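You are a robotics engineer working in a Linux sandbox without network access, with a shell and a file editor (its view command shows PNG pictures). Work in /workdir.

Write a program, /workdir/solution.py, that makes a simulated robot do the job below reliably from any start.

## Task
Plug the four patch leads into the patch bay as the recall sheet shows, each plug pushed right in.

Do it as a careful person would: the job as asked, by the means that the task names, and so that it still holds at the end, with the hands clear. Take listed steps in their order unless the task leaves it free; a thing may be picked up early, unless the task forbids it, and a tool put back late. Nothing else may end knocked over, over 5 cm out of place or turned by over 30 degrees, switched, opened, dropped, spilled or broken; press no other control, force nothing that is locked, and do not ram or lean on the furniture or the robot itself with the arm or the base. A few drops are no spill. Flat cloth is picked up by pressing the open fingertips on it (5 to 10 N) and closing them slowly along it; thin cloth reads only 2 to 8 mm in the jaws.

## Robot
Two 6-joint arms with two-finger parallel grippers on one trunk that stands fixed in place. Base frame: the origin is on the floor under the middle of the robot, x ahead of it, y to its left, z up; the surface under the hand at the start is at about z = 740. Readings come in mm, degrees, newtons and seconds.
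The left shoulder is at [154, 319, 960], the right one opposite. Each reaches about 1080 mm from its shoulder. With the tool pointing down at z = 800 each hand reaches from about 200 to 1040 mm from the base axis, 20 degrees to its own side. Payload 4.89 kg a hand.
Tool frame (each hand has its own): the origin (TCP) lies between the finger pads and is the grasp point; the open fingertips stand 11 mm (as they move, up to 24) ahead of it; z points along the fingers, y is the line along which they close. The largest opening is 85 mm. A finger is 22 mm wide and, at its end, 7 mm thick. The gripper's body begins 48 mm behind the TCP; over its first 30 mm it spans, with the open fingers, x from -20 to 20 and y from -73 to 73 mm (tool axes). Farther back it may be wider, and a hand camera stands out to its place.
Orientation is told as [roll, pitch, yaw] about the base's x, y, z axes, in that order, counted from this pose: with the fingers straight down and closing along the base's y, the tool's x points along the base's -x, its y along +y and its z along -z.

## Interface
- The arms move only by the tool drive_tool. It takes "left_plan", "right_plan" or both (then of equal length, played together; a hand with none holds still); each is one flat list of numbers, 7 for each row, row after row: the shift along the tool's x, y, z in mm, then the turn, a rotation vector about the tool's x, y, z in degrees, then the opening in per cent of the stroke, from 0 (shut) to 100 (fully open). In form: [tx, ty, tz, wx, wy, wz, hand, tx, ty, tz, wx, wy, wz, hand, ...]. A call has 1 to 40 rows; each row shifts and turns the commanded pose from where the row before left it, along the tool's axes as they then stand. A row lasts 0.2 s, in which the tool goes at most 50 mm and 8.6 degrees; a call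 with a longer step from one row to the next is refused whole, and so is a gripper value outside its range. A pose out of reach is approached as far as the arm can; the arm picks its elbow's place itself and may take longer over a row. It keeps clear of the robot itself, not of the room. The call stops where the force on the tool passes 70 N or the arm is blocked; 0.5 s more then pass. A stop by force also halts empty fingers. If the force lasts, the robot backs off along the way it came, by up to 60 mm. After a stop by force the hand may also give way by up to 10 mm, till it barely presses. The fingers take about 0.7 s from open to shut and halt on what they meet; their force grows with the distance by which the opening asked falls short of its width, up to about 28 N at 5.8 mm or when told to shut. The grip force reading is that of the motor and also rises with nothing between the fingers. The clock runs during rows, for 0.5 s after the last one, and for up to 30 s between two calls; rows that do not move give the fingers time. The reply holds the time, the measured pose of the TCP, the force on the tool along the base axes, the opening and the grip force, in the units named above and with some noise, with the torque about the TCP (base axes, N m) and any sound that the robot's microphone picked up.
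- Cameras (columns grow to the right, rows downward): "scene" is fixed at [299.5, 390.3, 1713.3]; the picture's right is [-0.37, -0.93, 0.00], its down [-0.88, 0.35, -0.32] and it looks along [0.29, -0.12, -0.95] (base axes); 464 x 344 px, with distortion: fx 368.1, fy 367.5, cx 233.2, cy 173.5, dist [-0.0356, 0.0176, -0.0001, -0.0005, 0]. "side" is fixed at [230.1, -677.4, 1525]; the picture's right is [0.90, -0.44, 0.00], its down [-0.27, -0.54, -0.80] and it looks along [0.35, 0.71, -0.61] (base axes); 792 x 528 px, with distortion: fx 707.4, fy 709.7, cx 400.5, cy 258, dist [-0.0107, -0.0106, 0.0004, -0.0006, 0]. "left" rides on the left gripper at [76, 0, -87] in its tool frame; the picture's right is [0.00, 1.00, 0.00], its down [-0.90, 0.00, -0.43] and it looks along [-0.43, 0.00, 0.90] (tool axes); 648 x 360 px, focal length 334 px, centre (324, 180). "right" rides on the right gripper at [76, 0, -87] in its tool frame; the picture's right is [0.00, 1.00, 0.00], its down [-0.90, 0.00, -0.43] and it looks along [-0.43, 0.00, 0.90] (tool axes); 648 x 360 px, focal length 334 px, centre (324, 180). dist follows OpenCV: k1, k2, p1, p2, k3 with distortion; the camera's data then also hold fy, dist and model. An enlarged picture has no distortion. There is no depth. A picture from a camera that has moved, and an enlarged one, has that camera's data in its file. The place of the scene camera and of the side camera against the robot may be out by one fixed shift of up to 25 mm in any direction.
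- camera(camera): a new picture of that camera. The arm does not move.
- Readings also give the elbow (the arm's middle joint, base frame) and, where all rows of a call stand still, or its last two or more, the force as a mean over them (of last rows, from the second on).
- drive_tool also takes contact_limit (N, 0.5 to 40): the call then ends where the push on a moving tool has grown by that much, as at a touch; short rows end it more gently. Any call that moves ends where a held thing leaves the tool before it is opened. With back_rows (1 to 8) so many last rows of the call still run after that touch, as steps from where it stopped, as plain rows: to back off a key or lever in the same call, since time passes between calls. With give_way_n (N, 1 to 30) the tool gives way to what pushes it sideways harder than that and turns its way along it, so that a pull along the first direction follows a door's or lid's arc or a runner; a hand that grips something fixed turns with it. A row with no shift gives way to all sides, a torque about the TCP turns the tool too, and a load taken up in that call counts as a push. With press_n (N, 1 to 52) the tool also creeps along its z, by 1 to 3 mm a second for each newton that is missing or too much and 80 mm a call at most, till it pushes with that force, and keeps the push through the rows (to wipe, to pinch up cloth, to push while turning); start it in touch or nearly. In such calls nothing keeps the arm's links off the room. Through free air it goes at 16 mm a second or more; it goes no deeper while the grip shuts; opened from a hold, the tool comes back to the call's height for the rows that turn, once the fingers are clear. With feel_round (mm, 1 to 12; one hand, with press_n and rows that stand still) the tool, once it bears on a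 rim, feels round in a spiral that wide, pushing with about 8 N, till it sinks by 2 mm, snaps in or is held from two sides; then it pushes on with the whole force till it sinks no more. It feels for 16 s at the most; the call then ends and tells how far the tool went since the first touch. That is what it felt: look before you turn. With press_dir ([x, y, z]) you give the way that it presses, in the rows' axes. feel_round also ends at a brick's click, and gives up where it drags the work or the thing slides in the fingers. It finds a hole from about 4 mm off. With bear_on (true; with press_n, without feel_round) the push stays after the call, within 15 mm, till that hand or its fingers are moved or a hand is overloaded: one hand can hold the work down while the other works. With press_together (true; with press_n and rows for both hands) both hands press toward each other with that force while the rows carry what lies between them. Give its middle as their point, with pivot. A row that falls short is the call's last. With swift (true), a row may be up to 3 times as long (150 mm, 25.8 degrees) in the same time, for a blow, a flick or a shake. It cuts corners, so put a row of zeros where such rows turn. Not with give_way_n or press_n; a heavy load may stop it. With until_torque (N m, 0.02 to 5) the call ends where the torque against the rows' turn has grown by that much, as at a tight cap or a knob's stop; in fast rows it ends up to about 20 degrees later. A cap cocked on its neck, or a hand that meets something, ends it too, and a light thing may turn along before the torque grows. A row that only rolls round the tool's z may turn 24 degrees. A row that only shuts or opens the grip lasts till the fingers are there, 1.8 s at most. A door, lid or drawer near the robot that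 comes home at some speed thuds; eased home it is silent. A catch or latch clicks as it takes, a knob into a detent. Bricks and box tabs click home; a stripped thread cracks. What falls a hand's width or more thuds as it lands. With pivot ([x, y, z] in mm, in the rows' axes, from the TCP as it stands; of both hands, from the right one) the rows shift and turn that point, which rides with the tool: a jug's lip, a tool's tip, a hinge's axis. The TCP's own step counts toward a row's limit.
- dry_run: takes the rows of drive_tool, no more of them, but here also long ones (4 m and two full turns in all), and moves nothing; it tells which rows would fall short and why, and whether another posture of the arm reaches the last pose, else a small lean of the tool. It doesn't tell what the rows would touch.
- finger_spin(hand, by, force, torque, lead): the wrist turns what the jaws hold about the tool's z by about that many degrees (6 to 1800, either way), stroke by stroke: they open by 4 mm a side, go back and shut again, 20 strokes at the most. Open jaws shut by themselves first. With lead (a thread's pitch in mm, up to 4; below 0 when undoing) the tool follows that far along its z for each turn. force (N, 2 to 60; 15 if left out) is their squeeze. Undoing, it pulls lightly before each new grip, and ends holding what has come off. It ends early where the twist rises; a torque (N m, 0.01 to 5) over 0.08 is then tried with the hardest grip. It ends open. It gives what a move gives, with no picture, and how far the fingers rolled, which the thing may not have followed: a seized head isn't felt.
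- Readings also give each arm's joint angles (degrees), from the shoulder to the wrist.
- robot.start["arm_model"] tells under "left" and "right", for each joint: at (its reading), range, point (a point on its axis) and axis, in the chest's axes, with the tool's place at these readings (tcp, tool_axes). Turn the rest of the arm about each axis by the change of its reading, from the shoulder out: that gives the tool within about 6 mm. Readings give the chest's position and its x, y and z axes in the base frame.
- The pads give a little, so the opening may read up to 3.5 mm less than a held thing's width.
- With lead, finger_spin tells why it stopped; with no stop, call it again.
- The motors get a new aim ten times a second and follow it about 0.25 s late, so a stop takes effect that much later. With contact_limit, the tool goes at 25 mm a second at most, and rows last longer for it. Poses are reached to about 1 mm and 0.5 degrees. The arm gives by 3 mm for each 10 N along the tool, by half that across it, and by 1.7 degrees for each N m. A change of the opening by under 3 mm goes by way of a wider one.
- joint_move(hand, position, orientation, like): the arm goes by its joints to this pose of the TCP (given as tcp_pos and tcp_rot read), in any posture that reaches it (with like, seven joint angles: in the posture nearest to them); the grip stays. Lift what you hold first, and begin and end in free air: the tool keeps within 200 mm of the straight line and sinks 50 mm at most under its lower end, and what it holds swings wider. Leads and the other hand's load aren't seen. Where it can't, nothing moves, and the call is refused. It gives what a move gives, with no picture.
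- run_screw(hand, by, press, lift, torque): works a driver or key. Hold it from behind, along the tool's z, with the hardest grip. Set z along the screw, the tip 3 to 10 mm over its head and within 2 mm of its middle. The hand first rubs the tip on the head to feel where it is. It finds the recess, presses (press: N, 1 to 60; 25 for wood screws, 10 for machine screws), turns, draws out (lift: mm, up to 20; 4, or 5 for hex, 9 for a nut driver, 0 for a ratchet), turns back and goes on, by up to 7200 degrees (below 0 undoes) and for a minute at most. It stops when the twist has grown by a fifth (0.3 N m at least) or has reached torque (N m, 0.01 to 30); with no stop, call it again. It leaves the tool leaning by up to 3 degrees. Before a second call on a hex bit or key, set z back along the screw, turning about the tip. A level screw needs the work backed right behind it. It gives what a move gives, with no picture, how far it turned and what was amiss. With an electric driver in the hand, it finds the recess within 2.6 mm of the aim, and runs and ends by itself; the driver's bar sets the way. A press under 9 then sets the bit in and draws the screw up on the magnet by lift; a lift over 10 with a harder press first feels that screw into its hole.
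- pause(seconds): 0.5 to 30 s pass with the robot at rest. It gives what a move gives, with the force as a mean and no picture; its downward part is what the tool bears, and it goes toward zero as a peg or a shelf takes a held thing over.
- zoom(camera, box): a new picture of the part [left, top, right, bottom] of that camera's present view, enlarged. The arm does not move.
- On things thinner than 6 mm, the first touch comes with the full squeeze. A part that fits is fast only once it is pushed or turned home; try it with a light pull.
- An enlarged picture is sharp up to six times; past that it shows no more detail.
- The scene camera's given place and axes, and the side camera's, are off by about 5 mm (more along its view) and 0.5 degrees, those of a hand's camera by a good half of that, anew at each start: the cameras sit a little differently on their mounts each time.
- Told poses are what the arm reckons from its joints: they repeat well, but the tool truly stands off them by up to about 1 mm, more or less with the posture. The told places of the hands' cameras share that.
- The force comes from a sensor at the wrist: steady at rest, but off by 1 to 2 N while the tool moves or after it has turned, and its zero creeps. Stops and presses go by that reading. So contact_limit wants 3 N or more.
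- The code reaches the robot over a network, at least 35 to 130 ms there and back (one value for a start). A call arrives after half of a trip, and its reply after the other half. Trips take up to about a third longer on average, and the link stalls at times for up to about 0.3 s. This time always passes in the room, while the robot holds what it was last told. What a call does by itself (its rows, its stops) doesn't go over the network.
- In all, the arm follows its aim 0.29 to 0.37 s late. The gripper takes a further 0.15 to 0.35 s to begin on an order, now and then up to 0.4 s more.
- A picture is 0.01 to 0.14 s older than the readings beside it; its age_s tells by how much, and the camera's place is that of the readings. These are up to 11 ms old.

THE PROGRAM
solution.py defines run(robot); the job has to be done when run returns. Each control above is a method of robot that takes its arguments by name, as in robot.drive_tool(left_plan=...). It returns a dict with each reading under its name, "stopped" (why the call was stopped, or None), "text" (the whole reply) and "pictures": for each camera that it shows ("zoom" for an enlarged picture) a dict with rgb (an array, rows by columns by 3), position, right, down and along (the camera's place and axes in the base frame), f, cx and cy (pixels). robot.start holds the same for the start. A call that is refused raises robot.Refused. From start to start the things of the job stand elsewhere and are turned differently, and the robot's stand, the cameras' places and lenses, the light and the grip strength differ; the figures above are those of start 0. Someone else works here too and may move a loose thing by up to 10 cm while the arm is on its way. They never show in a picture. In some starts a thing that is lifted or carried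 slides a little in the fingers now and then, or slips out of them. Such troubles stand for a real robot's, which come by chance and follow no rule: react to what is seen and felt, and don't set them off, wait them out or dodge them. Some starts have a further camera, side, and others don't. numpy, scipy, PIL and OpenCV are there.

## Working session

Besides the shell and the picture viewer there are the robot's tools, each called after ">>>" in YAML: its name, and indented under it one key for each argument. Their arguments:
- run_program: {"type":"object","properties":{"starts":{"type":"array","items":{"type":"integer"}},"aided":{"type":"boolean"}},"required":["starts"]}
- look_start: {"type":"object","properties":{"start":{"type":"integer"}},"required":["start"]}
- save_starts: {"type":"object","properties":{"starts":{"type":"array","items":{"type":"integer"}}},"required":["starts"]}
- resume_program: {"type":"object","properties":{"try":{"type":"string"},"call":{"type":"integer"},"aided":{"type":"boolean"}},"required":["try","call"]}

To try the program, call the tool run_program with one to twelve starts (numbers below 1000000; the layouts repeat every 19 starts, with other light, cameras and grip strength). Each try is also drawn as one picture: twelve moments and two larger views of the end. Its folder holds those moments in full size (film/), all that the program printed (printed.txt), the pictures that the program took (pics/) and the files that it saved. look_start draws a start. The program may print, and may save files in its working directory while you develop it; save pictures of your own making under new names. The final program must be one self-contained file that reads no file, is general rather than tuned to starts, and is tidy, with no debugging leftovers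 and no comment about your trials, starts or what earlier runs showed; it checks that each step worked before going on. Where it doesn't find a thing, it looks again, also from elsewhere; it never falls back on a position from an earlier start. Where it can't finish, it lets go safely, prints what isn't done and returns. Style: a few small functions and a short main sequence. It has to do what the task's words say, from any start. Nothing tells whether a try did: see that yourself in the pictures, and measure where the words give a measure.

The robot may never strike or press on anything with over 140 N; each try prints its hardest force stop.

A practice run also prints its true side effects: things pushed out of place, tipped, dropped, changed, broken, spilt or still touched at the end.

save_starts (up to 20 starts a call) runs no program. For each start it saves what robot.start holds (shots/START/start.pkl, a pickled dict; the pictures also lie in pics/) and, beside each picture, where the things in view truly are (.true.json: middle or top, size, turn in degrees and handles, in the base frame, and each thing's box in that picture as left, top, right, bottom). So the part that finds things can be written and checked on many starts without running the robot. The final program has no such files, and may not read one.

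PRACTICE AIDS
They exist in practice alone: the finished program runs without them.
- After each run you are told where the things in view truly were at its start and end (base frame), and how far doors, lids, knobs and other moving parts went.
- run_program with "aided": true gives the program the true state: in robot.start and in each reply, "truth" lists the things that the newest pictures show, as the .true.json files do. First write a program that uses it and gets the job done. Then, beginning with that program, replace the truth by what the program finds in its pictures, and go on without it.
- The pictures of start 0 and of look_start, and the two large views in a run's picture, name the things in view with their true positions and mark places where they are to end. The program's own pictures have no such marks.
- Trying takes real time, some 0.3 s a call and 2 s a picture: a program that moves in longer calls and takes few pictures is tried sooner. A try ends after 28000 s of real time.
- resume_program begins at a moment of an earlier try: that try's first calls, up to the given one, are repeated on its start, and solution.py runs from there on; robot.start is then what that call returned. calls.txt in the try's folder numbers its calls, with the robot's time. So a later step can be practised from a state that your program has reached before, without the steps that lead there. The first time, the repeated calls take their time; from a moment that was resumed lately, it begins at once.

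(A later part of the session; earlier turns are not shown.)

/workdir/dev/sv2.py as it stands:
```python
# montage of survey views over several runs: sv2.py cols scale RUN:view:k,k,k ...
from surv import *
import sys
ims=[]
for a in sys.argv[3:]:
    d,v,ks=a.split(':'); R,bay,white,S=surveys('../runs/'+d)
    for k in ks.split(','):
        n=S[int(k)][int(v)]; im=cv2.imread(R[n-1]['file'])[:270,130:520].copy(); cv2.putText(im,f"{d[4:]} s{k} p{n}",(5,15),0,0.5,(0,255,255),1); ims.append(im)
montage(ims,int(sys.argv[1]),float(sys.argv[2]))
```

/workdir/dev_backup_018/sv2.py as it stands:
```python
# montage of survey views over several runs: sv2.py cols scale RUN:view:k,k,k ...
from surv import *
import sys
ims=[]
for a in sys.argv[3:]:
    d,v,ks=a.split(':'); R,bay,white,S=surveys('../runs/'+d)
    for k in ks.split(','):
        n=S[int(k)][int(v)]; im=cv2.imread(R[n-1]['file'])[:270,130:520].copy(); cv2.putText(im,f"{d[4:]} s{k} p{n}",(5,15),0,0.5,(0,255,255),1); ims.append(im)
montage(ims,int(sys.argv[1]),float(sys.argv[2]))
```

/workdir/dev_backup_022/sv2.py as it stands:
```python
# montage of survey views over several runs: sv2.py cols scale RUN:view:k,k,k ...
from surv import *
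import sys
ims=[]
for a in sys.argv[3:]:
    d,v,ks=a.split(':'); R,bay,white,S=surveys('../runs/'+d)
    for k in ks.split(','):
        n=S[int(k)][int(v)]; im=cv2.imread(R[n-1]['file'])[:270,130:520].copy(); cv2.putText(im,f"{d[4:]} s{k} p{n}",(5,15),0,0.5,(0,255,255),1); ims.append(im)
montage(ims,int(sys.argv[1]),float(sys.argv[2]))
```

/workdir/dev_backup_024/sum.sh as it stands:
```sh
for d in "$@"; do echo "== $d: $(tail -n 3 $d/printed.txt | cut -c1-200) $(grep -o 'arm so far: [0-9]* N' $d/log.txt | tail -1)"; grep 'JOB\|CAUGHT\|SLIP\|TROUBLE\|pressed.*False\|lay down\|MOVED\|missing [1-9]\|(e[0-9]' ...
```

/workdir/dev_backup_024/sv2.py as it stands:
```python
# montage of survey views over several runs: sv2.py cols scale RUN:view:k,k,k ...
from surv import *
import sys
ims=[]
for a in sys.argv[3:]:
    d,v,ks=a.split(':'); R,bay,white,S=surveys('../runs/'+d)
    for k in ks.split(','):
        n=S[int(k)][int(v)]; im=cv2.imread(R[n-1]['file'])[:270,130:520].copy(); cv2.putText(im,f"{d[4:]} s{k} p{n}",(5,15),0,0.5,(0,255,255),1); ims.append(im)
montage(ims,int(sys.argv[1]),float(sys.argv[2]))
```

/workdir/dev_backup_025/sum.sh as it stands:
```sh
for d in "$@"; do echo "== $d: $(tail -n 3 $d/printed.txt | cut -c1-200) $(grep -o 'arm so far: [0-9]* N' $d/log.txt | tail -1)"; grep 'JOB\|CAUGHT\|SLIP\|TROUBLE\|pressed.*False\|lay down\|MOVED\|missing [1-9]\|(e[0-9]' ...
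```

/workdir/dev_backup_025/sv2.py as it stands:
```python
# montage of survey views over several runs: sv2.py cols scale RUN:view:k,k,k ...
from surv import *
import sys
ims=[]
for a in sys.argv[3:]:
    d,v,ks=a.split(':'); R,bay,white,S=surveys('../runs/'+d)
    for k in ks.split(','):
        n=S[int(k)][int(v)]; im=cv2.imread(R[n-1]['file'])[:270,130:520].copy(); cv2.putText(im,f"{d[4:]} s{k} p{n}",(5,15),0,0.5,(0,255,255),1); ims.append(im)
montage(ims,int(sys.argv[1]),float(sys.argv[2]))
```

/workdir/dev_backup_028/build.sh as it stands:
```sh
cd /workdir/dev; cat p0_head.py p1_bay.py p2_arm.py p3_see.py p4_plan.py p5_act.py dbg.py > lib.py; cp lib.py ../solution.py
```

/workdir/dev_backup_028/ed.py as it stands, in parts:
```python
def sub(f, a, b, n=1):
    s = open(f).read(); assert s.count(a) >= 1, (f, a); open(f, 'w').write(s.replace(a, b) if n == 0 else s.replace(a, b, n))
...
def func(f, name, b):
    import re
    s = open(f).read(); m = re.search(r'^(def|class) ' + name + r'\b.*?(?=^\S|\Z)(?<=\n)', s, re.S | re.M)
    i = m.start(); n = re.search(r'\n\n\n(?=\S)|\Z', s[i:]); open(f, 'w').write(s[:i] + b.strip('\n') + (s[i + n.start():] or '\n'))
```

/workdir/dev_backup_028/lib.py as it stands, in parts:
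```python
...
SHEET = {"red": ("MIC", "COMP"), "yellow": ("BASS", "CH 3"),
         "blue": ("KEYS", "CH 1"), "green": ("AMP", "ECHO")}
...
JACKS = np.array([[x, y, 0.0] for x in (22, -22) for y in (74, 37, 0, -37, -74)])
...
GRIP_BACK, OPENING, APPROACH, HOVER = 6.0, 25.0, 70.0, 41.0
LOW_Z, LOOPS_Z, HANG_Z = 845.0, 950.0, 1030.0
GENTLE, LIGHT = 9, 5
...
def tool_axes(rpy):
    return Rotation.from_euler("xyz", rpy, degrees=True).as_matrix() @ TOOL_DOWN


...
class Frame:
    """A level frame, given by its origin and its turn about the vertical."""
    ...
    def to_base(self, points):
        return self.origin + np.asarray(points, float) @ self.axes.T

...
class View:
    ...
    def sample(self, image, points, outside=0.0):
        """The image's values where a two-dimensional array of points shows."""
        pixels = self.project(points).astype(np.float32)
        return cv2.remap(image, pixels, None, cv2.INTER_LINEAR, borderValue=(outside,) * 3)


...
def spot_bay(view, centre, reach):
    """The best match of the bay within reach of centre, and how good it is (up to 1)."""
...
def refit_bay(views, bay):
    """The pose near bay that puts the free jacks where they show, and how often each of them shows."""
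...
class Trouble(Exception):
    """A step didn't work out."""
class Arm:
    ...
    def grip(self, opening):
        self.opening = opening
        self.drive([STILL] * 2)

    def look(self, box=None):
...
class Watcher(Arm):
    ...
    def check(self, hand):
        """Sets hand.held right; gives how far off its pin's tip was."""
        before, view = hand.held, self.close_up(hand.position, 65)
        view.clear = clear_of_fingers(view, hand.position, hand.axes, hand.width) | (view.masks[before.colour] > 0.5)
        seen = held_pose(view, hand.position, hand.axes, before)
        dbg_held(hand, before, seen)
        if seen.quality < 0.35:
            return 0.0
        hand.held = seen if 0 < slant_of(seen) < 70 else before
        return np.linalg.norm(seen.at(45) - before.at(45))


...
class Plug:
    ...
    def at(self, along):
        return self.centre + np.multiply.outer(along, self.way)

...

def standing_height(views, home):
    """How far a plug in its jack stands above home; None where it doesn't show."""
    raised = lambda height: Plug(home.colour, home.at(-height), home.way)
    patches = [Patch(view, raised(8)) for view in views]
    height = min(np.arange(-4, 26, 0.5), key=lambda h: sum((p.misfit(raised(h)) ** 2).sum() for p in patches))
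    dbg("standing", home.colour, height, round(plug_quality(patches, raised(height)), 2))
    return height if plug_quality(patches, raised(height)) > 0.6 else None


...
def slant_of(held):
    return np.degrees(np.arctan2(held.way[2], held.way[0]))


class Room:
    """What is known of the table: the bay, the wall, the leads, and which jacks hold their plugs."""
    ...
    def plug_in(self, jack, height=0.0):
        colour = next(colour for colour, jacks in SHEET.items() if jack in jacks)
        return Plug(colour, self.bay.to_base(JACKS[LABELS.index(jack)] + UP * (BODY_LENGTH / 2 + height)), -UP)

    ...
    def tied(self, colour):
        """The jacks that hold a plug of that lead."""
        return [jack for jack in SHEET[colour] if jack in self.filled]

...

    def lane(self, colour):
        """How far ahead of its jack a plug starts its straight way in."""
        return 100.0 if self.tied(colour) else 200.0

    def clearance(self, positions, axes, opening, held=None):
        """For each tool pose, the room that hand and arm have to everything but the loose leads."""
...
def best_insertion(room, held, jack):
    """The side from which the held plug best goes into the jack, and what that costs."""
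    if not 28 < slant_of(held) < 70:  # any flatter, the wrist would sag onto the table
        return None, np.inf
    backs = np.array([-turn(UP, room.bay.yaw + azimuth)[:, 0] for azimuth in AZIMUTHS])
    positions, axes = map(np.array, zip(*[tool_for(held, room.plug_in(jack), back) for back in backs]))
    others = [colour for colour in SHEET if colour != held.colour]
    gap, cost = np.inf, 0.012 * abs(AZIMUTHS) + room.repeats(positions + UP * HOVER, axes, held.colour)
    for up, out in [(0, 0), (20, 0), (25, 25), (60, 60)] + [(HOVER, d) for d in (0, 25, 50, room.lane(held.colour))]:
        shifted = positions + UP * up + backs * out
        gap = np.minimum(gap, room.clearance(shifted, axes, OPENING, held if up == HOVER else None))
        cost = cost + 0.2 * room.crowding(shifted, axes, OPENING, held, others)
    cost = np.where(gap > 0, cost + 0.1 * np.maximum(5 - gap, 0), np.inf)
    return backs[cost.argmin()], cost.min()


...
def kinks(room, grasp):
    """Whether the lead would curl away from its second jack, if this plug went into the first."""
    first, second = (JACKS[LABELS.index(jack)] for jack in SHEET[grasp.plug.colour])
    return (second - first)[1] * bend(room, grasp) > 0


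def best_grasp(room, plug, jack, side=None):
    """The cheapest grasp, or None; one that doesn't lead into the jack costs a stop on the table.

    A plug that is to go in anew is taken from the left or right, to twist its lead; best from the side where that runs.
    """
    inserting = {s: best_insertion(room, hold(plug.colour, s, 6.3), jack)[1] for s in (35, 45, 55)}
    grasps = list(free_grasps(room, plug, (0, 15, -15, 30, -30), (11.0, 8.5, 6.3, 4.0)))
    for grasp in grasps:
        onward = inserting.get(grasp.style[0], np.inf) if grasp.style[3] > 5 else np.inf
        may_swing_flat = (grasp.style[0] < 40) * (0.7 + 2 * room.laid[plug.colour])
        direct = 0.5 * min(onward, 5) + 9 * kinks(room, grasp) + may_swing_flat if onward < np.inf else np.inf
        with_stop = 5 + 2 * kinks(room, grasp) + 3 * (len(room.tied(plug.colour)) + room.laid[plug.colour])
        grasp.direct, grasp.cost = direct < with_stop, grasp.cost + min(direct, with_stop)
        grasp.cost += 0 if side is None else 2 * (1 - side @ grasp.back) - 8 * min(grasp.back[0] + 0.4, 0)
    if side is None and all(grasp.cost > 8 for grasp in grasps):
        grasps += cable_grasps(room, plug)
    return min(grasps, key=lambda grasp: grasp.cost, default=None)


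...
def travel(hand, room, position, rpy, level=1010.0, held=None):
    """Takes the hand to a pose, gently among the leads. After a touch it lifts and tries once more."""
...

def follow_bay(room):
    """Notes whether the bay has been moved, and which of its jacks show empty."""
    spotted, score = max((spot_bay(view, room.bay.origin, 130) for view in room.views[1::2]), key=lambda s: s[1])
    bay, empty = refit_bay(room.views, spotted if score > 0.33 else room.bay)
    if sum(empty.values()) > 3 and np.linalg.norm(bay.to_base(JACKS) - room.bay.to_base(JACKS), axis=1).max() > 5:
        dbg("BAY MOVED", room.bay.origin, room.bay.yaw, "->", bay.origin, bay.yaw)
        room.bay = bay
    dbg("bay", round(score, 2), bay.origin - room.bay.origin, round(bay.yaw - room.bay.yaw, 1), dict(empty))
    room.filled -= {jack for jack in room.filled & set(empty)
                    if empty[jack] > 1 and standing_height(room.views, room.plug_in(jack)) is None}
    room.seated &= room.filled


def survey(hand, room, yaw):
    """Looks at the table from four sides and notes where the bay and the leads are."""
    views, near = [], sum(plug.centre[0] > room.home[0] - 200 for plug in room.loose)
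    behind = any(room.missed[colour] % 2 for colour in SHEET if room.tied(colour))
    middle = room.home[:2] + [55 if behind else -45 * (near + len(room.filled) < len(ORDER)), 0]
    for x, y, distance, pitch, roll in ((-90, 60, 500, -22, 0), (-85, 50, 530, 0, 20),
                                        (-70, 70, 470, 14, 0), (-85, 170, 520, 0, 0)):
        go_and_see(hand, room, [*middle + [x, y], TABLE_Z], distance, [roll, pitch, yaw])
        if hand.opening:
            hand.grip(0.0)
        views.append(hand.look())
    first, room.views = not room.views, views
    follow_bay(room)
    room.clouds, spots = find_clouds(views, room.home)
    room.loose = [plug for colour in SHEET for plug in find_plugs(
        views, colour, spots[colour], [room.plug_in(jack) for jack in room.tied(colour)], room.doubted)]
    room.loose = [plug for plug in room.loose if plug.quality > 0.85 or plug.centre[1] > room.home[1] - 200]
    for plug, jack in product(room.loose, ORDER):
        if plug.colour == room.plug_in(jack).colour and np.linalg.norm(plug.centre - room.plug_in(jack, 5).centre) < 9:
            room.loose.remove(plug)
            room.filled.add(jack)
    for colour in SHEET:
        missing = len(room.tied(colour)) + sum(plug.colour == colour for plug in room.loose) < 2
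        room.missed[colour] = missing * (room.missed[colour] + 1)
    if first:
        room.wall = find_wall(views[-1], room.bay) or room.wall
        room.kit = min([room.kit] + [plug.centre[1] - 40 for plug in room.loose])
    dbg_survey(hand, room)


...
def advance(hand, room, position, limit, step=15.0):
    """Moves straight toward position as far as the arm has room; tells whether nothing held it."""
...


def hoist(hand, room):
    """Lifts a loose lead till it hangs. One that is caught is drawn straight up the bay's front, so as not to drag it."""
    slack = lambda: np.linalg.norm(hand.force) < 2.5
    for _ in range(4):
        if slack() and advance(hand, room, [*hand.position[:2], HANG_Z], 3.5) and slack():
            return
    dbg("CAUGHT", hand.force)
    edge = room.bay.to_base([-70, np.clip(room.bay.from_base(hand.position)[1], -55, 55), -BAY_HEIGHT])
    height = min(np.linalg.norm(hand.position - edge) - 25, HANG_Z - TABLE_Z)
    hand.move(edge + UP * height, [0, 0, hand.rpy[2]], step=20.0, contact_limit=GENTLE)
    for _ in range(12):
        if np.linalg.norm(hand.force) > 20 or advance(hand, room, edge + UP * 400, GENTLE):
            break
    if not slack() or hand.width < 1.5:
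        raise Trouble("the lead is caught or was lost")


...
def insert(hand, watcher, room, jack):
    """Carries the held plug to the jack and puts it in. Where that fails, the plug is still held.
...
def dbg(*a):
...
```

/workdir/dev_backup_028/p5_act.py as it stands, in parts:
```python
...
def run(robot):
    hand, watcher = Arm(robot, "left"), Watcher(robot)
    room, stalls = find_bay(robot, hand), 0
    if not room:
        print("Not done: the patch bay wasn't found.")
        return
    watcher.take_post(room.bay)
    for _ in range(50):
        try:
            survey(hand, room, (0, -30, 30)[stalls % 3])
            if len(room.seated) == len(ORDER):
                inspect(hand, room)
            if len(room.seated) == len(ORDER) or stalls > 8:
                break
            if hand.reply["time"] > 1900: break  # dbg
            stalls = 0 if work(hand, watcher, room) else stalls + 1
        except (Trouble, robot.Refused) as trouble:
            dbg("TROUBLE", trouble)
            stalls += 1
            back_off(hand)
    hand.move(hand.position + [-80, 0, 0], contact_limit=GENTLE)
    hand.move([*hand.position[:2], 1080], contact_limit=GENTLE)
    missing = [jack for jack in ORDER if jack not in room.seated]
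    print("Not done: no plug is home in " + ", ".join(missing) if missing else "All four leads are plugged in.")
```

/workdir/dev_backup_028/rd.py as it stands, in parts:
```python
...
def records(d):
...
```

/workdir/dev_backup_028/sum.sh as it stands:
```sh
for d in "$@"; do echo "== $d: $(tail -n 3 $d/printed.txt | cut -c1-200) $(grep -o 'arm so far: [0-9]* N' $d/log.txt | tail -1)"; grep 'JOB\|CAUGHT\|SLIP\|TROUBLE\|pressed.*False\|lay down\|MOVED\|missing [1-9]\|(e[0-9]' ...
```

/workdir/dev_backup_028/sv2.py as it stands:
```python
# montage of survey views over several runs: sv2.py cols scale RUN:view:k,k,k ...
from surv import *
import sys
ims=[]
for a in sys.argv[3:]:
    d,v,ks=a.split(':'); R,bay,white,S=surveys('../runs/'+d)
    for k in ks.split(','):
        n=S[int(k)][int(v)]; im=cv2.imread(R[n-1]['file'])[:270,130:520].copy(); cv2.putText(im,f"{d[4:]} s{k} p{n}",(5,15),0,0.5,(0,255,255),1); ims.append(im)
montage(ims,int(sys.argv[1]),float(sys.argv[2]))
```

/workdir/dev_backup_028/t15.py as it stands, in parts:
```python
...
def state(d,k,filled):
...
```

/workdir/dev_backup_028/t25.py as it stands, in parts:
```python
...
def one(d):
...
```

View /workdir/dev/m.png

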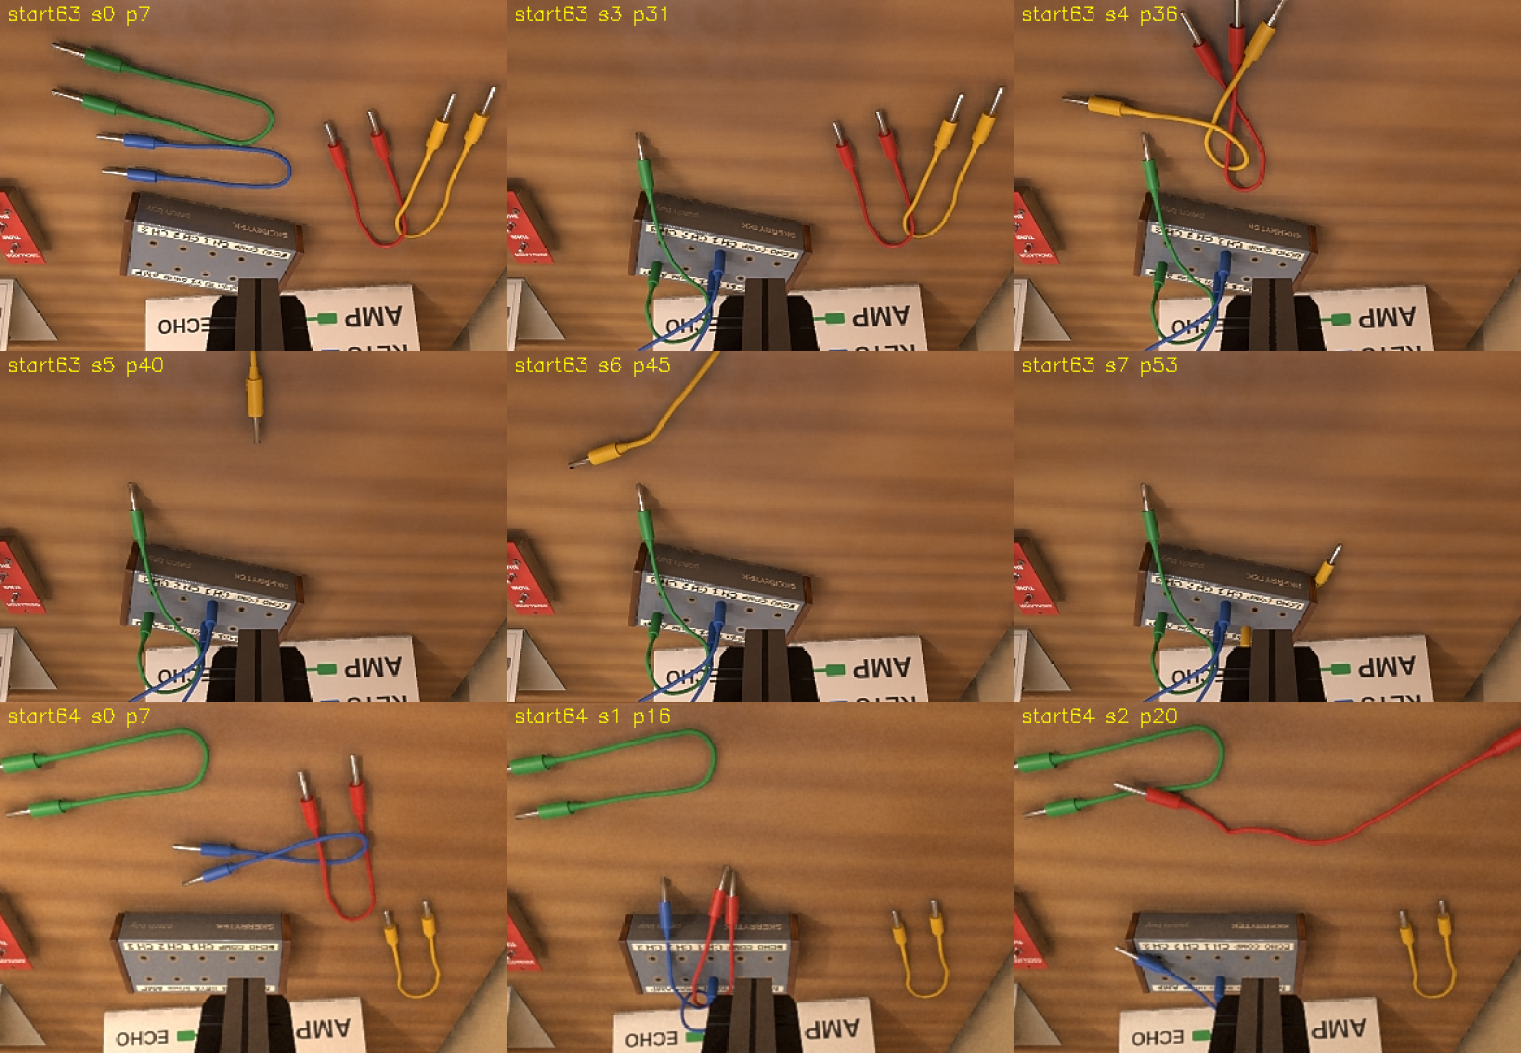

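```bash
cd /workdir/dev; python sv2.py 4 1.0 028_start90:0:0,1,2,3,4,5,6,7,8,9,10,11,12,13,14,15
```

```text
(no output)
```

View /workdir/dev/m.png

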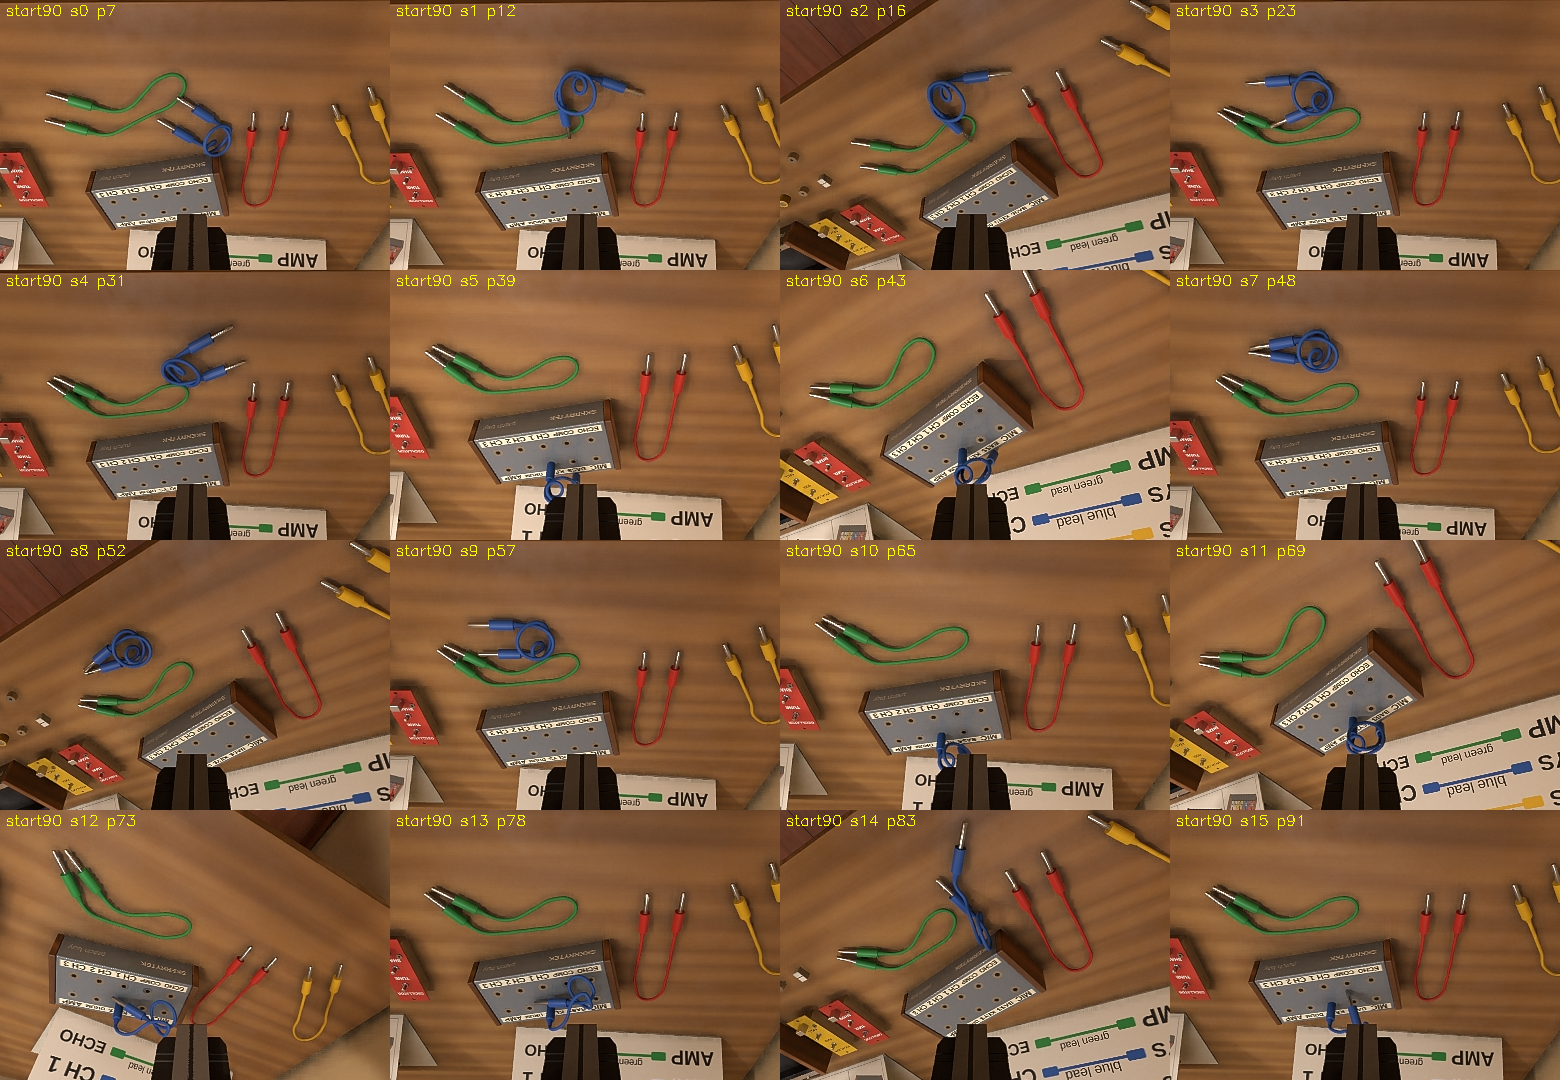

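```bash
cd /workdir; W=110 sh dev/sum.sh runs/026_start71 runs/024_start52 runs/024_start33 runs/023_start14 | grep -v 'green\|red\|yellow\|seen'; cd dev;  python sv2.py 4 1.0 026_start71:0:0,1,2,3 024_start52:0:0,1,2,3 024_start33:0:0,1,2,3 023_start14:0:0,1,2,3
```

```text
== runs/026_start71: All four leads are plugged in. 
JOB KEYS <blue [684.8 173.8 747. ] [-60. -80. 0.] q0.97> (210, 0, 0, 6.3) False False 6.5
lay down at <blue [594.8 231.6 747. ] [ 0. 100. 0.] q1.00>
JOB KEYS <blue [644.1 162.7 751.9] [99. 15. -7.] q0.90> (55, 15, 8, 8.5) True False 7.2
SLIP 17 az 12 pitch -8.9 tip 2.3 5.1 q0.72 
JOB CH 1 <blue [807.4 85.7 801.2] [-80. -52. -30.] q0.91> (35, 0, 70, 14.0) False True 9.4
lay down at <blue [695.4 68.9 767.1] [-78. -16. -60.] q1.00>
JOB KEYS <blue [748.5 94.3 795.2] [28. 95. 15.] q0.91> (45, 15, -45, 11.0) True False 2.7
JOB CH 1 <blue [808.8 99.9 812.5] [-91. 2. -40.] q0.98> (45, 30, -25, 11.0) True False 8.9
SLIP 38 az 11 pitch -35.4 tip 25.1 2.1 q0.54 | err 7.8 -9.8 5.0 y -0.5
lay down at <blue [695.4 68.9 767.1] [-78. -16. -60.] q1.00>
JOB CH 1 <blue [745.4 84.9 782.6] [-11. 37. -92.] q0.94> (45, 0, -70, 6.3) True False 1.6
TROUBLE no entry
== runs/024_start52: All four leads are plugged in. arm so far: 72 N
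JOB KEYS <blue [685.7 173.3 747. ] [-60. -80. 0.] q0.98> (210, 0, 0, 6.3) False False 6.5
lay down at <blue [595.4 230.5 747. ] [ 0. 100. 0.] q1.00>
JOB KEYS <blue [598.2 227.6 747. ] [27. 96. 0.] q0.97> (-30, 0, 0, 6.3) False False 9.5
lay down at <blue [595.4 230.5 747. ] [ 0. 100. 0.] q1.00>
JOB KEYS <blue [651.7 173.1 751.2] [91. 42. 6.] q0.90> (45, 30, 8, 8.5) True False 8.2
CAUGHT [ 0.3 -2.7 -0.1] [ 12.1 -109.3] 41.289314402367694
TROUBLE no entry
TROUBLE the plug was lost on its way
JOB KEYS <blue [641. 113. 764.6] [ 10. 86. -50.] q0.99> (45, 0, -8, 11.0) True False 1.7
JOB CH 1 <blue [796.6 133.5 798.5] [-83. -49. -26.] q0.98> (45, -15, 8, 6.3) True False 7.2
TROUBLE the plug didn't come up with the fingers
SLIP 42 az 12 pitch 2.9 tip -3.3 5.1 q0.58 | err -3.3 3.3 0.1 y -0.9
JOB CH 1 <blue [798.5 142. 798.6] [-98. -20. -6.] q0.96> (-30, -15, 0, 6.3) False False 18.2
lay down at <blue [696. 67.9 768.3] [-78. -16. -60.] q1.00>
JOB CH 1 <blue [754.1 95.6 800.5] [-62. -55. -56.] q1.00> (45, 0, 25, 6.3) True False 4.7
SLIP 56 az -48 pitch -24.5 tip 22.0 2.0 q0.94 | err -2.9 0.4 -0.4 y -1.4
lay down at <blue [679.7 146.2 768.3] [-78. -16. -60.] q1.00>
JOB CH 1 <blue [740.6 110.6 785.4] [-21. -30. -93.] q0.98> (45, 15, 25, 8.5) True False 2.8
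TROUBLE something lies in the way to the plug
== runs/024_start33: All four leads are plugged in. arm so far: 77 N
JOB KEYS <blue [686.5 174. 747. ] [-59. -81. -0.] q0.96> (210, 0, 0, 6.3) False False 6.6
lay down at <blue [595.1 230.6 747. ] [ 0. 100. 0.] q1.00>
JOB KEYS <blue [600.2 227.8 747. ] [30. 96. 0.] q0.94> (-30, 0, 0, 6.3) False False 9.4
lay down at <blue [595.1 230.6 747. ] [ 0. 100. 0.] q1.00>
JOB KEYS <blue [654.1 171. 747. ] [93. 37. 0.] q0.89> (55, 15, 0, 6.3) True False 10.9
SLIP 22 az 11 pitch -7.2 tip 4.7 5.6 q0.74 
JOB KEYS <blue [821.7 135.1 804. ] [ -0. -0. -100.] q1.00> (45, 0, 8, 11.0) True False -0.6
JOB CH 1 <blue [805.1 89.8 797.7] [-81. -51. -28.] q0.94> (-30, 0, 8, 6.3) False False 18.9
lay down at <blue [679.4 146.1 766.5] [-78. -16. -60.] q1.00>
JOB CH 1 <blue [721.2 143.1 775.9] [-65. 4. -76.] q0.98> (45, 0, 0, 8.5) True False 1.8
TROUBLE caught
pressed [-3.2 -0.7 4.7] False
JOB push home MIC 0.2
== runs/023_start14: Not done: no plug is home in AMP, BASS, CH 3, MIC, COMP, ECHO 
JOB KEYS <blue [687.2 173.6 747. ] [-59. -81. -0.] q0.96> (210, 0, 0, 6.3) False False 6.6
lay down at <blue [595.9 231.2 747. ] [ 0. 100. 0.] q1.00>
TROUBLE the hand was stopped on its way
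JOB KEYS <blue [618.8 68. 750. ] [67. 72. 21.] q0.98> (210, 0, -8, 6.3) False False 6.9
lay down at <blue [595.9 231.2 747. ] [ 0. 100. 0.] q1.00>
JOB KEYS <blue [657. 179.2 751.2] [ 82. 55. -18.] q0.87> (35, 0, 0, 11.0) True False 3.6
SLIP 22 az 12 pitch -15.2 tip 10.4 -1.5 q0.66 
lay down at <blue [595.9 31.2 747. ] [ 0. -100. 0.] q1.00>
JOB KEYS <blue [654.3 73.3 747. ] [ 81. -59. 0.] q0.92> (35, 0, 0, 6.3) True False 3.1
SLIP 28 az 12 pitch 6.1 tip -10.2 4.4 q0.18 
TROUBLE no entry
SLIP 30 az -18 pitch -20.4 tip 17.0 2.1 q0.81 
lay down at <blue [595.9 231.2 747. ] [ 0. 100. 0.] q1.00>
JOB KEYS <blue [596.1 229.2 747. ] [ -2. 100. 0.] q0.95> (55, 0, 0, 6.3) True False 5.2
JOB KEYS <blue [822.5 135.7 805.6] [ -0. -0. -100.] q1.00> (45, 0, 0, 11.0) True False -0.5
SLIP 48 az -18 pitch -14.0 tip 10.6 -0.0 q0.72 | err -2.3 2.3 0.4 y -0.0
JOB KEYS <blue [822.5 135.7 805.6] [ -0. -0. -100.] q1.00> (45, 0, 45, 11.0) True False -0.3
TROUBLE the plug didn't come up with the fingers
JOB push home KEYS 0.0
JOB push home KEYS 0.0
CAUGHT [ 1.4 -0.7 -0.1] [107.3 -53.7] 48.5303633613955
JOB KEYS <blue [822.5 135.7 805.6] [ -0. -0. -100.] q1.00> (55, 0, -70, 11.0) True False 0.7
JOB CH 1 <blue [815.3 105.2 806.4] [-95. -14. -27.] q0.97> (35, 30, -25, 8.5) True False 9.6
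SLIP 85 az 12 pitch -23.9 tip 15.5 9.0 q0.60 | err 0.5 -0.4 0.6 y -0.2
lay down at <blue [692.4 88.2 768.1] [-78. -16. -60.] q1.00>
JOB CH 1 <blue [747. 87. 785.9] [ 9. 1. -100.] q0.84> (45, -15, 0, 6.3) True False 3.1
SLIP 91 az 11 pitch -11.2 tip 10.1 1.9 q0.61 | err 1.8 -1.5 0.0 y -2.0
TROUBLE the hand was stopped on its way
SLIP 105 az 12 pitch 9.5 tip -21.2 0.9 q0.75 | err -1.1 0.8 3.9 y 14.4
TROUBLE no entry
SLIP 108 az -18 pitch -25.0 tip 24.6 4.3 q0.13 
TROUBLE no entry
```

View /workdir/dev/m.png

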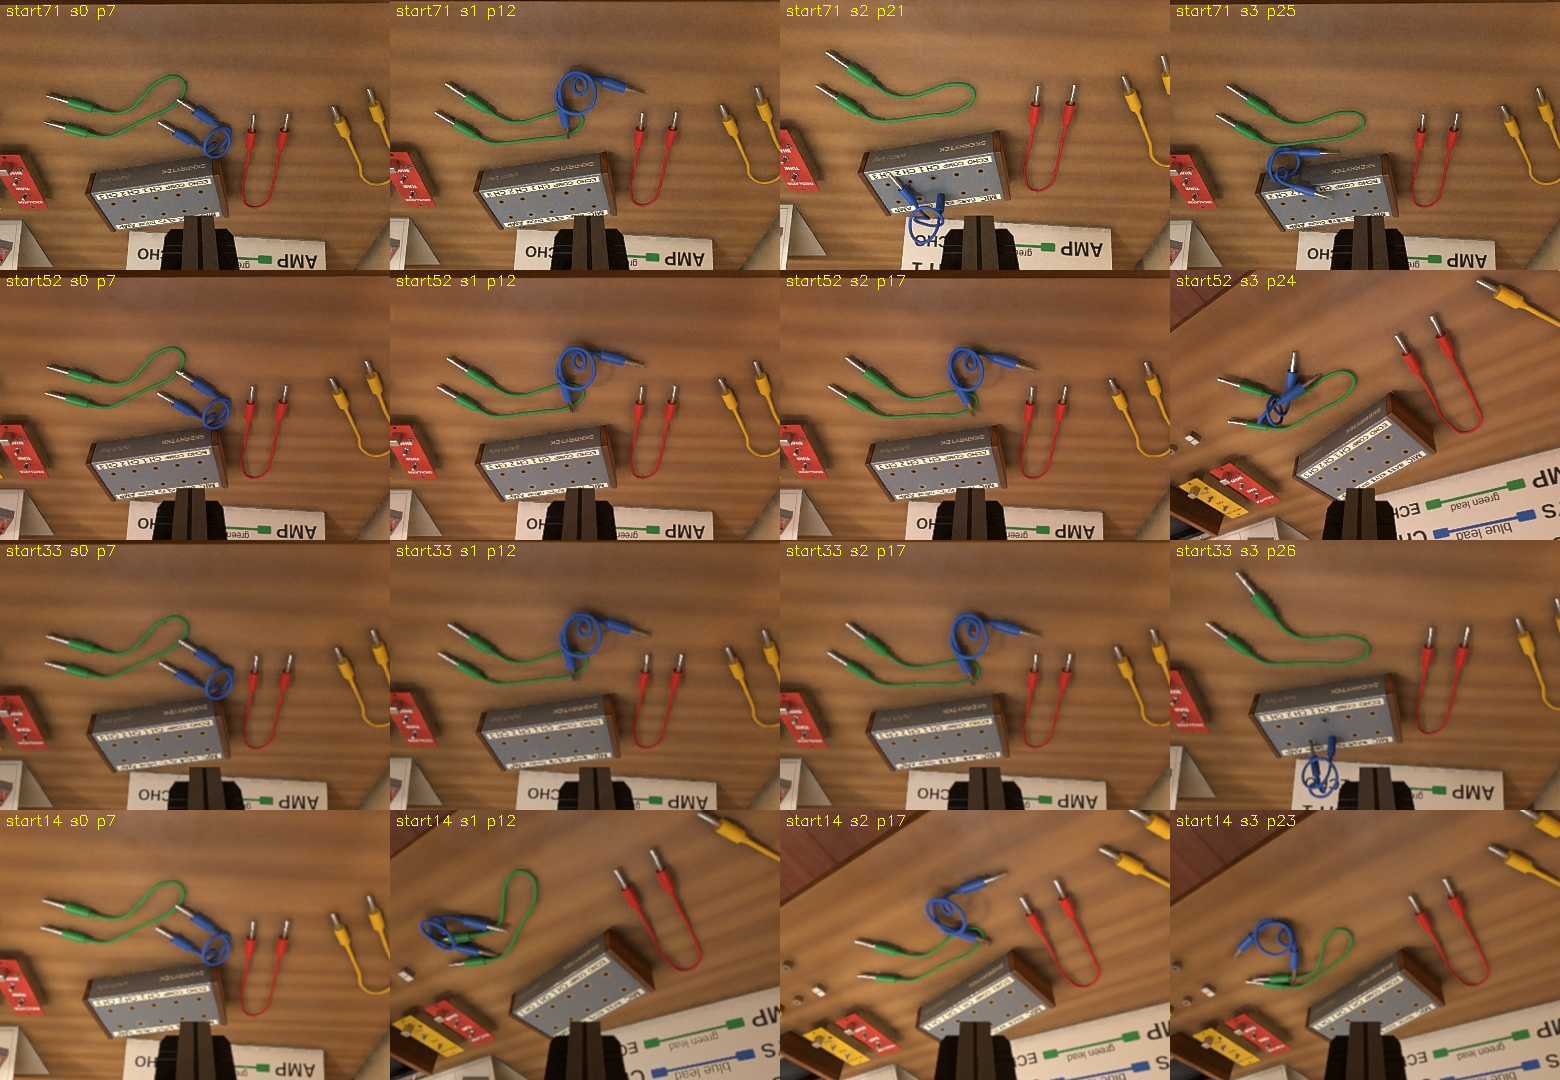

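```bash
cd /workdir/dev; cat > e40.py <<'EOF'
from ed import *
func('p5_act.py','follow_bay','''
def follow_bay(room):
    """Notes whether the bay has been moved, and which of its plugs have come out."""
    matches = [spot_bay(view, room.bay.origin, 130) for view in room.views[1::2]]
    bay, holes = refit_bay(room.views, room.bay)
    for other, more in (refit_bay(room.views, match) for match, score in matches if score > 0.33):
        if sum(more.values()) > sum(holes.values()) + 2:
            bay, holes = other, more
    shift = np.linalg.norm(bay.to_base(JACKS) - room.bay.to_base(JACKS), axis=1).max()
    if sum(holes.values()) > 3 and shift > 5:
        dbg("BAY MOVED", room.bay.origin, room.bay.yaw, "->", bay.origin, bay.yaw)
        room.bay = bay
    dbg("bay", [round(s, 2) for _, s in matches], bay.origin - room.bay.origin, round(bay.yaw - room.bay.yaw, 1), dict(holes))
    for jack in [jack for jack in room.filled if holes[jack] > 1]:
        if colour_share(room.views, room.plug_in(jack)) < (0.08 if holes[jack] == 2 else 0.3):
            dbg("TROUBLE out", jack)
            room.filled.discard(jack)
            room.seated.discard(jack)
''')
sub('p3_see.py','''def standing_height(views, home):''','''def colour_share(views, plug):
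    """How much of the plug's colour shows along its body."""
    return np.mean([view.sample(view.masks[plug.colour], plug.at([[-8.0, 0.0, 8.0]])) for view in views])


def standing_height(views, home):''')
sub('p5_act.py','''            hand.grip(0.0)
        views.append(hand.look())
    first,''','''            hand.grip(0.0)
        if hand.width > 1.5:
            travel(hand, room, [*room.home[:2] + [-170, 40], LOOPS_Z], [0, 0, 0])
            raise Trouble("a lead has come along in the fingers")
        views.append(hand.look())
    first,''')
sub('p5_act.py','''    """Lifts a loose lead till it hangs. One that is caught is drawn straight up the bay's front, so as not to drag it."""
    slack = lambda: np.linalg.norm(hand.force) < 2.5
    for _ in range(4):
        if slack() and advance(hand, room, [*hand.position[:2], HANG_Z], 3.5) and slack():''','''    """Lifts a loose lead till it hangs, and higher to draw it out of one that it crosses.

    One that is caught on the bay is drawn straight up its front, so as not to drag the bay.
    """
    slack = lambda: np.linalg.norm(hand.force) < 2.5
    top = [*hand.position[:2], HANG_Z + 140 * room.crossed(hand.held.colour)]
    dbg("JOB hoist", top[2])
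    for _ in range(4):
        if slack() and advance(hand, room, top, 3.5) and slack():''')
sub('p4_plan.py','''    def lane(self, colour):''','''    def crossed(self, colour):
        """Whether another loose lead touches that one."""
        others = [self.clouds[other] for other in SHEET if other != colour and not self.tied(other)]
        return (cKDTree(np.concatenate([np.zeros((1, 3)), *others])).query(self.clouds[colour])[0] < 7).any()

    def lane(self, colour):''')
sub('p4_plan.py','''(11.0, 8.5, 6.3, 4.0)))
    for grasp in grasps:''','''(11.0, 8.5, 6.3, 4.0)))
    hemmed_in = side is None and all(grasp.cost > 3 for grasp in grasps)
    for grasp in grasps:''')
sub('p4_plan.py','''    if side is None and all(grasp.cost > 8 for grasp in grasps):''','''    if hemmed_in and all(grasp.cost > 8 for grasp in grasps):''')
sub('p4_plan.py','9 * kinks(room, grasp) + may','11 * kinks(room, grasp) + may')
sub('p4_plan.py','slant_of(held) < 70','slant_of(held) < 80')
sub('p2_arm.py','slant_of(seen) < 70','slant_of(seen) < 80')
EOF
python e40.py; sh build.sh; cat > t37.py <<'EOF'
from t15 import *
import lib,io,contextlib
lib.dbg=lambda *a: None
for d in sys.argv[1:]:
    with contextlib.redirect_stdout(io.StringIO()): room=state(d,0,None)
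    out=[]
    for c in SHEET:
        o=np.concatenate([room.clouds[x] for x in SHEET if x!=c]); dd=cKDTree(o).query(room.clouds[c])[0]
        out.append(f"{c} {dd.min():.0f}/{(dd<7).sum()} {room.crossed(c)}")
    print(d,int(d.split('start')[1])%19,out)
EOF
for d in $(cd ../runs; ls -d 028_* 026_*); do python t37.py $d & done; wait
```

```text
028_start57 0 ['red 4/3 True', 'yellow 48/0 False', 'blue 0/28 True', 'green 0/10 True']
028_start74 17 ['red 50/0 False', 'yellow 110/0 False', 'blue 50/0 False', 'green 72/0 False']
028_start59 2 ['red 4/14 True', 'yellow 4/5 True', 'blue 28/0 False', 'green 28/0 False']
028_start90 14 ['red 24/0 False', 'yellow 54/0 False', 'blue 23/0 False', 'green 23/0 False']
026_start71 14 ['red 24/0 False', 'yellow 54/0 False', 'blue 23/0 False', 'green 23/0 False']
026_start56 18 ['red 4/43 True', 'yellow 20/0 False', 'blue 4/23 True', 'green 4/2 True']
028_start58 1 ['red 9/0 False', 'yellow 9/0 False', 'blue 4/16 True', 'green 4/12 True']
028_start70 13 ['red 60/0 False', 'yellow 60/0 False', 'blue 0/112 True', 'green 0/73 True']
028_start63 6 ['red 0/82 True', 'yellow 0/104 True', 'blue 4/14 True', 'green 4/12 True']
028_start69 12 ['red 12/0 False', 'yellow 91/0 False', 'blue 0/81 True', 'green 0/49 True']
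026_start25 6 ['red 0/63 True', 'yellow 0/86 True', 'blue 4/20 True', 'green 4/12 True']
028_start64 7 ['red 4/42 True', 'yellow 30/0 False', 'blue 4/33 True', 'green 62/0 False']
026_start54 16 ['red 0/36 True', 'yellow 43/0 False', 'blue 0/33 True', 'green 16/0 False']
028_start66 9 ['red 23/0 False', 'yellow 51/0 False', 'blue 0/76 True', 'green 0/54 True']
028_start43 5 ['red 0/52 True', 'yellow 68/0 False', 'blue 0/27 True', 'green 68/0 False']
028_start73 16 ['red 0/38 True', 'yellow 44/0 False', 'blue 0/30 True', 'green 16/0 False']
026_start45 7 ['red 4/40 True', 'yellow 30/0 False', 'blue 4/40 True', 'green 62/0 False']Traceback (most recent call last):
  File "/workdir/dev/t37.py", line 5, in <module>
    with contextlib.redirect_stdout(io.StringIO()): room=state(d,0,None)
                                                         ~~~~~^^^^^^^^^^
  File "/workdir/dev/t15.py", line 5, in state
    R,bay,white,S=surveys('../runs/'+d); ns=S[k]
                  ~~~~~~~^^^^^^^^^^^^^^
  File "/workdir/dev/surv.py", line 7, in surveys
    cal=[l for l in L if l.startswith('calib')][-1]
        ~~~~~~~~~~~~~~~~~~~~~~~~~~~~~~~~~~~~~~~^^^^
IndexError: list index out of range
```

```bash
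cd /workdir/dev; cat > e41.py <<'EOF'
from ed import *
sub('p4_plan.py','''    def crossed(self, colour):
        """Whether another loose lead touches that one."""
        others = [self.clouds[other] for other in SHEET if other != colour and not self.tied(other)]
        return (cKDTree(np.concatenate([np.zeros((1, 3)), *others])).query(self.clouds[colour])[0] < 7).any()

''','')
sub('p5_act.py','''Lifts a loose lead till it hangs, and higher to draw it out of one that it crosses.''','''Lifts a loose lead till it hangs free of any that it crosses.''')
sub('p5_act.py','''    top = [*hand.position[:2], HANG_Z + 140 * room.crossed(hand.held.colour)]
    dbg("JOB hoist", top[2])
''','')
sub('p5_act.py','advance(hand, room, top, 3.5)','advance(hand, room, [*hand.position[:2], FREE_Z], 3.5)')
sub('p0_head.py','LOW_Z, LOOPS_Z, HANG_Z = 845.0, 950.0, 1030.0','LOW_Z, LOOPS_Z, HANG_Z, FREE_Z = 845.0, 950.0, 1030.0, 1160.0')
EOF
python e41.py; sh build.sh; cat > t38.py <<'EOF'
from surv import *
import sys
for d in sys.argv[1:]:
    R=records('../runs/'+d); out={}
    for r in R[:12]:
        for t in r['truth']:
            if t['name'].endswith('patch lead'):
                c=np.array(t['corners']); out[t['name'][:3]]=(round(np.linalg.norm(np.diff(c,axis=0),axis=1).sum()),len(c))
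    print(d,out)
EOF
python t38.py 028_start63 028_start64 028_start90 028_start57; grep -h -A6 'JOB BASS' ../runs/028_start63/log.txt | head -5 | cut -c1-200; python - <<'EOF'
import sys; sys.path.insert(0,'/workdir/dev')
from lib import *
room=Room(Frame([800,200,790],0))
for xy in [(550,150),(600,300),(700,100),(750,250),(700,480),(870,508),(584,544),(650,0)]:
    for rpy in [(0,0,0),(0,-45,0),(0,45,0),(0,-45,90),(0,-45,-90),(0,45,90),(0,45,-90)]:
        zs=[z for z in range(800,1200,10) if room.clearance(np.array([[*xy,z]],float),tool_axes(rpy)[None],14)[0]>-6]
        print(max(zs,default=0),end=' ')
    print(xy)
EOF
```

```text
028_start63 {'red': (225, 4), 'yel': (314, 4), 'blu': (325, 4), 'gre': (226, 4)}
028_start64 {'red': (278, 4), 'yel': (219, 4), 'blu': (142, 4), 'gre': (324, 4)}
028_start90 {'red': (220, 4), 'yel': (217, 4), 'blu': (135, 4), 'gre': (330, 4)}
028_start57 {'red': (229, 4), 'yel': (218, 4), 'blu': (268, 4), 'gre': (224, 4)}
JOB BASS <yellow [584.5 544.3 747. ] [-100.    4.   -0.] q0.93> (35, 0, -8, 4.0) False False 8.9
travel 0 10.7
   . 294.6 l [596.3 530.7 967.5] [ 9.5 34.4  3.4] F [-2.4 -0.4  5.1] w 24.8 0.0 []  
   . 300.8 l [596.  531.4 837.8] [ 9.7 34.9  3.5] F [ 0.4  0.6 -0.1] w 24.8 0.1 ['contact_limit']  
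   picture 35
1190 1190 1190 1190 1190 1190 1190 (550, 150)
1190 1190 1190 1190 0 0 1190 (600, 300)
1190 1190 900 1140 1190 1190 1140 (700, 100)
1190 1190 870 1190 1190 1190 1190 (750, 250)
0 0 0 1190 0 0 1190 (700, 480)
0 0 0 1190 0 0 1190 (870, 508)
0 0 0 1190 0 0 1190 (584, 544)
1190 1190 920 1070 1190 1190 1070 (650, 0)
```

```bash
cd /workdir/dev; sed -i 's/1030.0, 1160.0/1030.0, 1180.0/' p0_head.py; sed -i 's/> 1900: break/> 2400: break/' p5_act.py; cat > final.py <<'EOF'
# builds the final program (no debugging lines) as final_solution.py
import re
src=''.join(open(f).read() for f in 'p0_head.py p1_bay.py p2_arm.py p3_see.py p4_plan.py p5_act.py'.split())
out=[l for l in src.split('\n') if not (l.rstrip().endswith('# dbg') or re.match(r'\s*(for c, j, g in jobs: )?dbg(_\w+)?\(',l))]
s=re.sub(r'\n{4,}','\n\n\n','\n'.join(out)).rstrip('\n')+'\n'
assert 'dbg' not in s
compile(s,'final','exec'); open('final_solution.py','w').write(s)
print(len(s.split('\n')),'lines;',len(re.findall(r'^\s*def ',s,re.M)),'defs')
for i,l in enumerate(s.split('\n')):
    if len(l)>120: print(i+1,len(l),l.strip()[:80])
EOF
python final.py; python -m pyflakes final_solution.py 2>&1 | head
```

```text
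1207 lines; 112 defs
465 122 return np.concatenate([patch.misfit(plug) for patch in patches] + [2 * np.minimu
792 121 """Where to put the held plug down: propped before the bay if its lead is tied, 
838 122 best, queue = (np.inf, None, None), [jack for jack in dict.fromkeys(room.strays(
1063 128 travel(hand, room, position + spot.way * (200 if dangles(held) else -200) + UP *
1128 121 if hand.move(position, step=15.0, contact_limit=LIGHT) and aim(hand, room) and e
python3.13: No module named pyflakes
```

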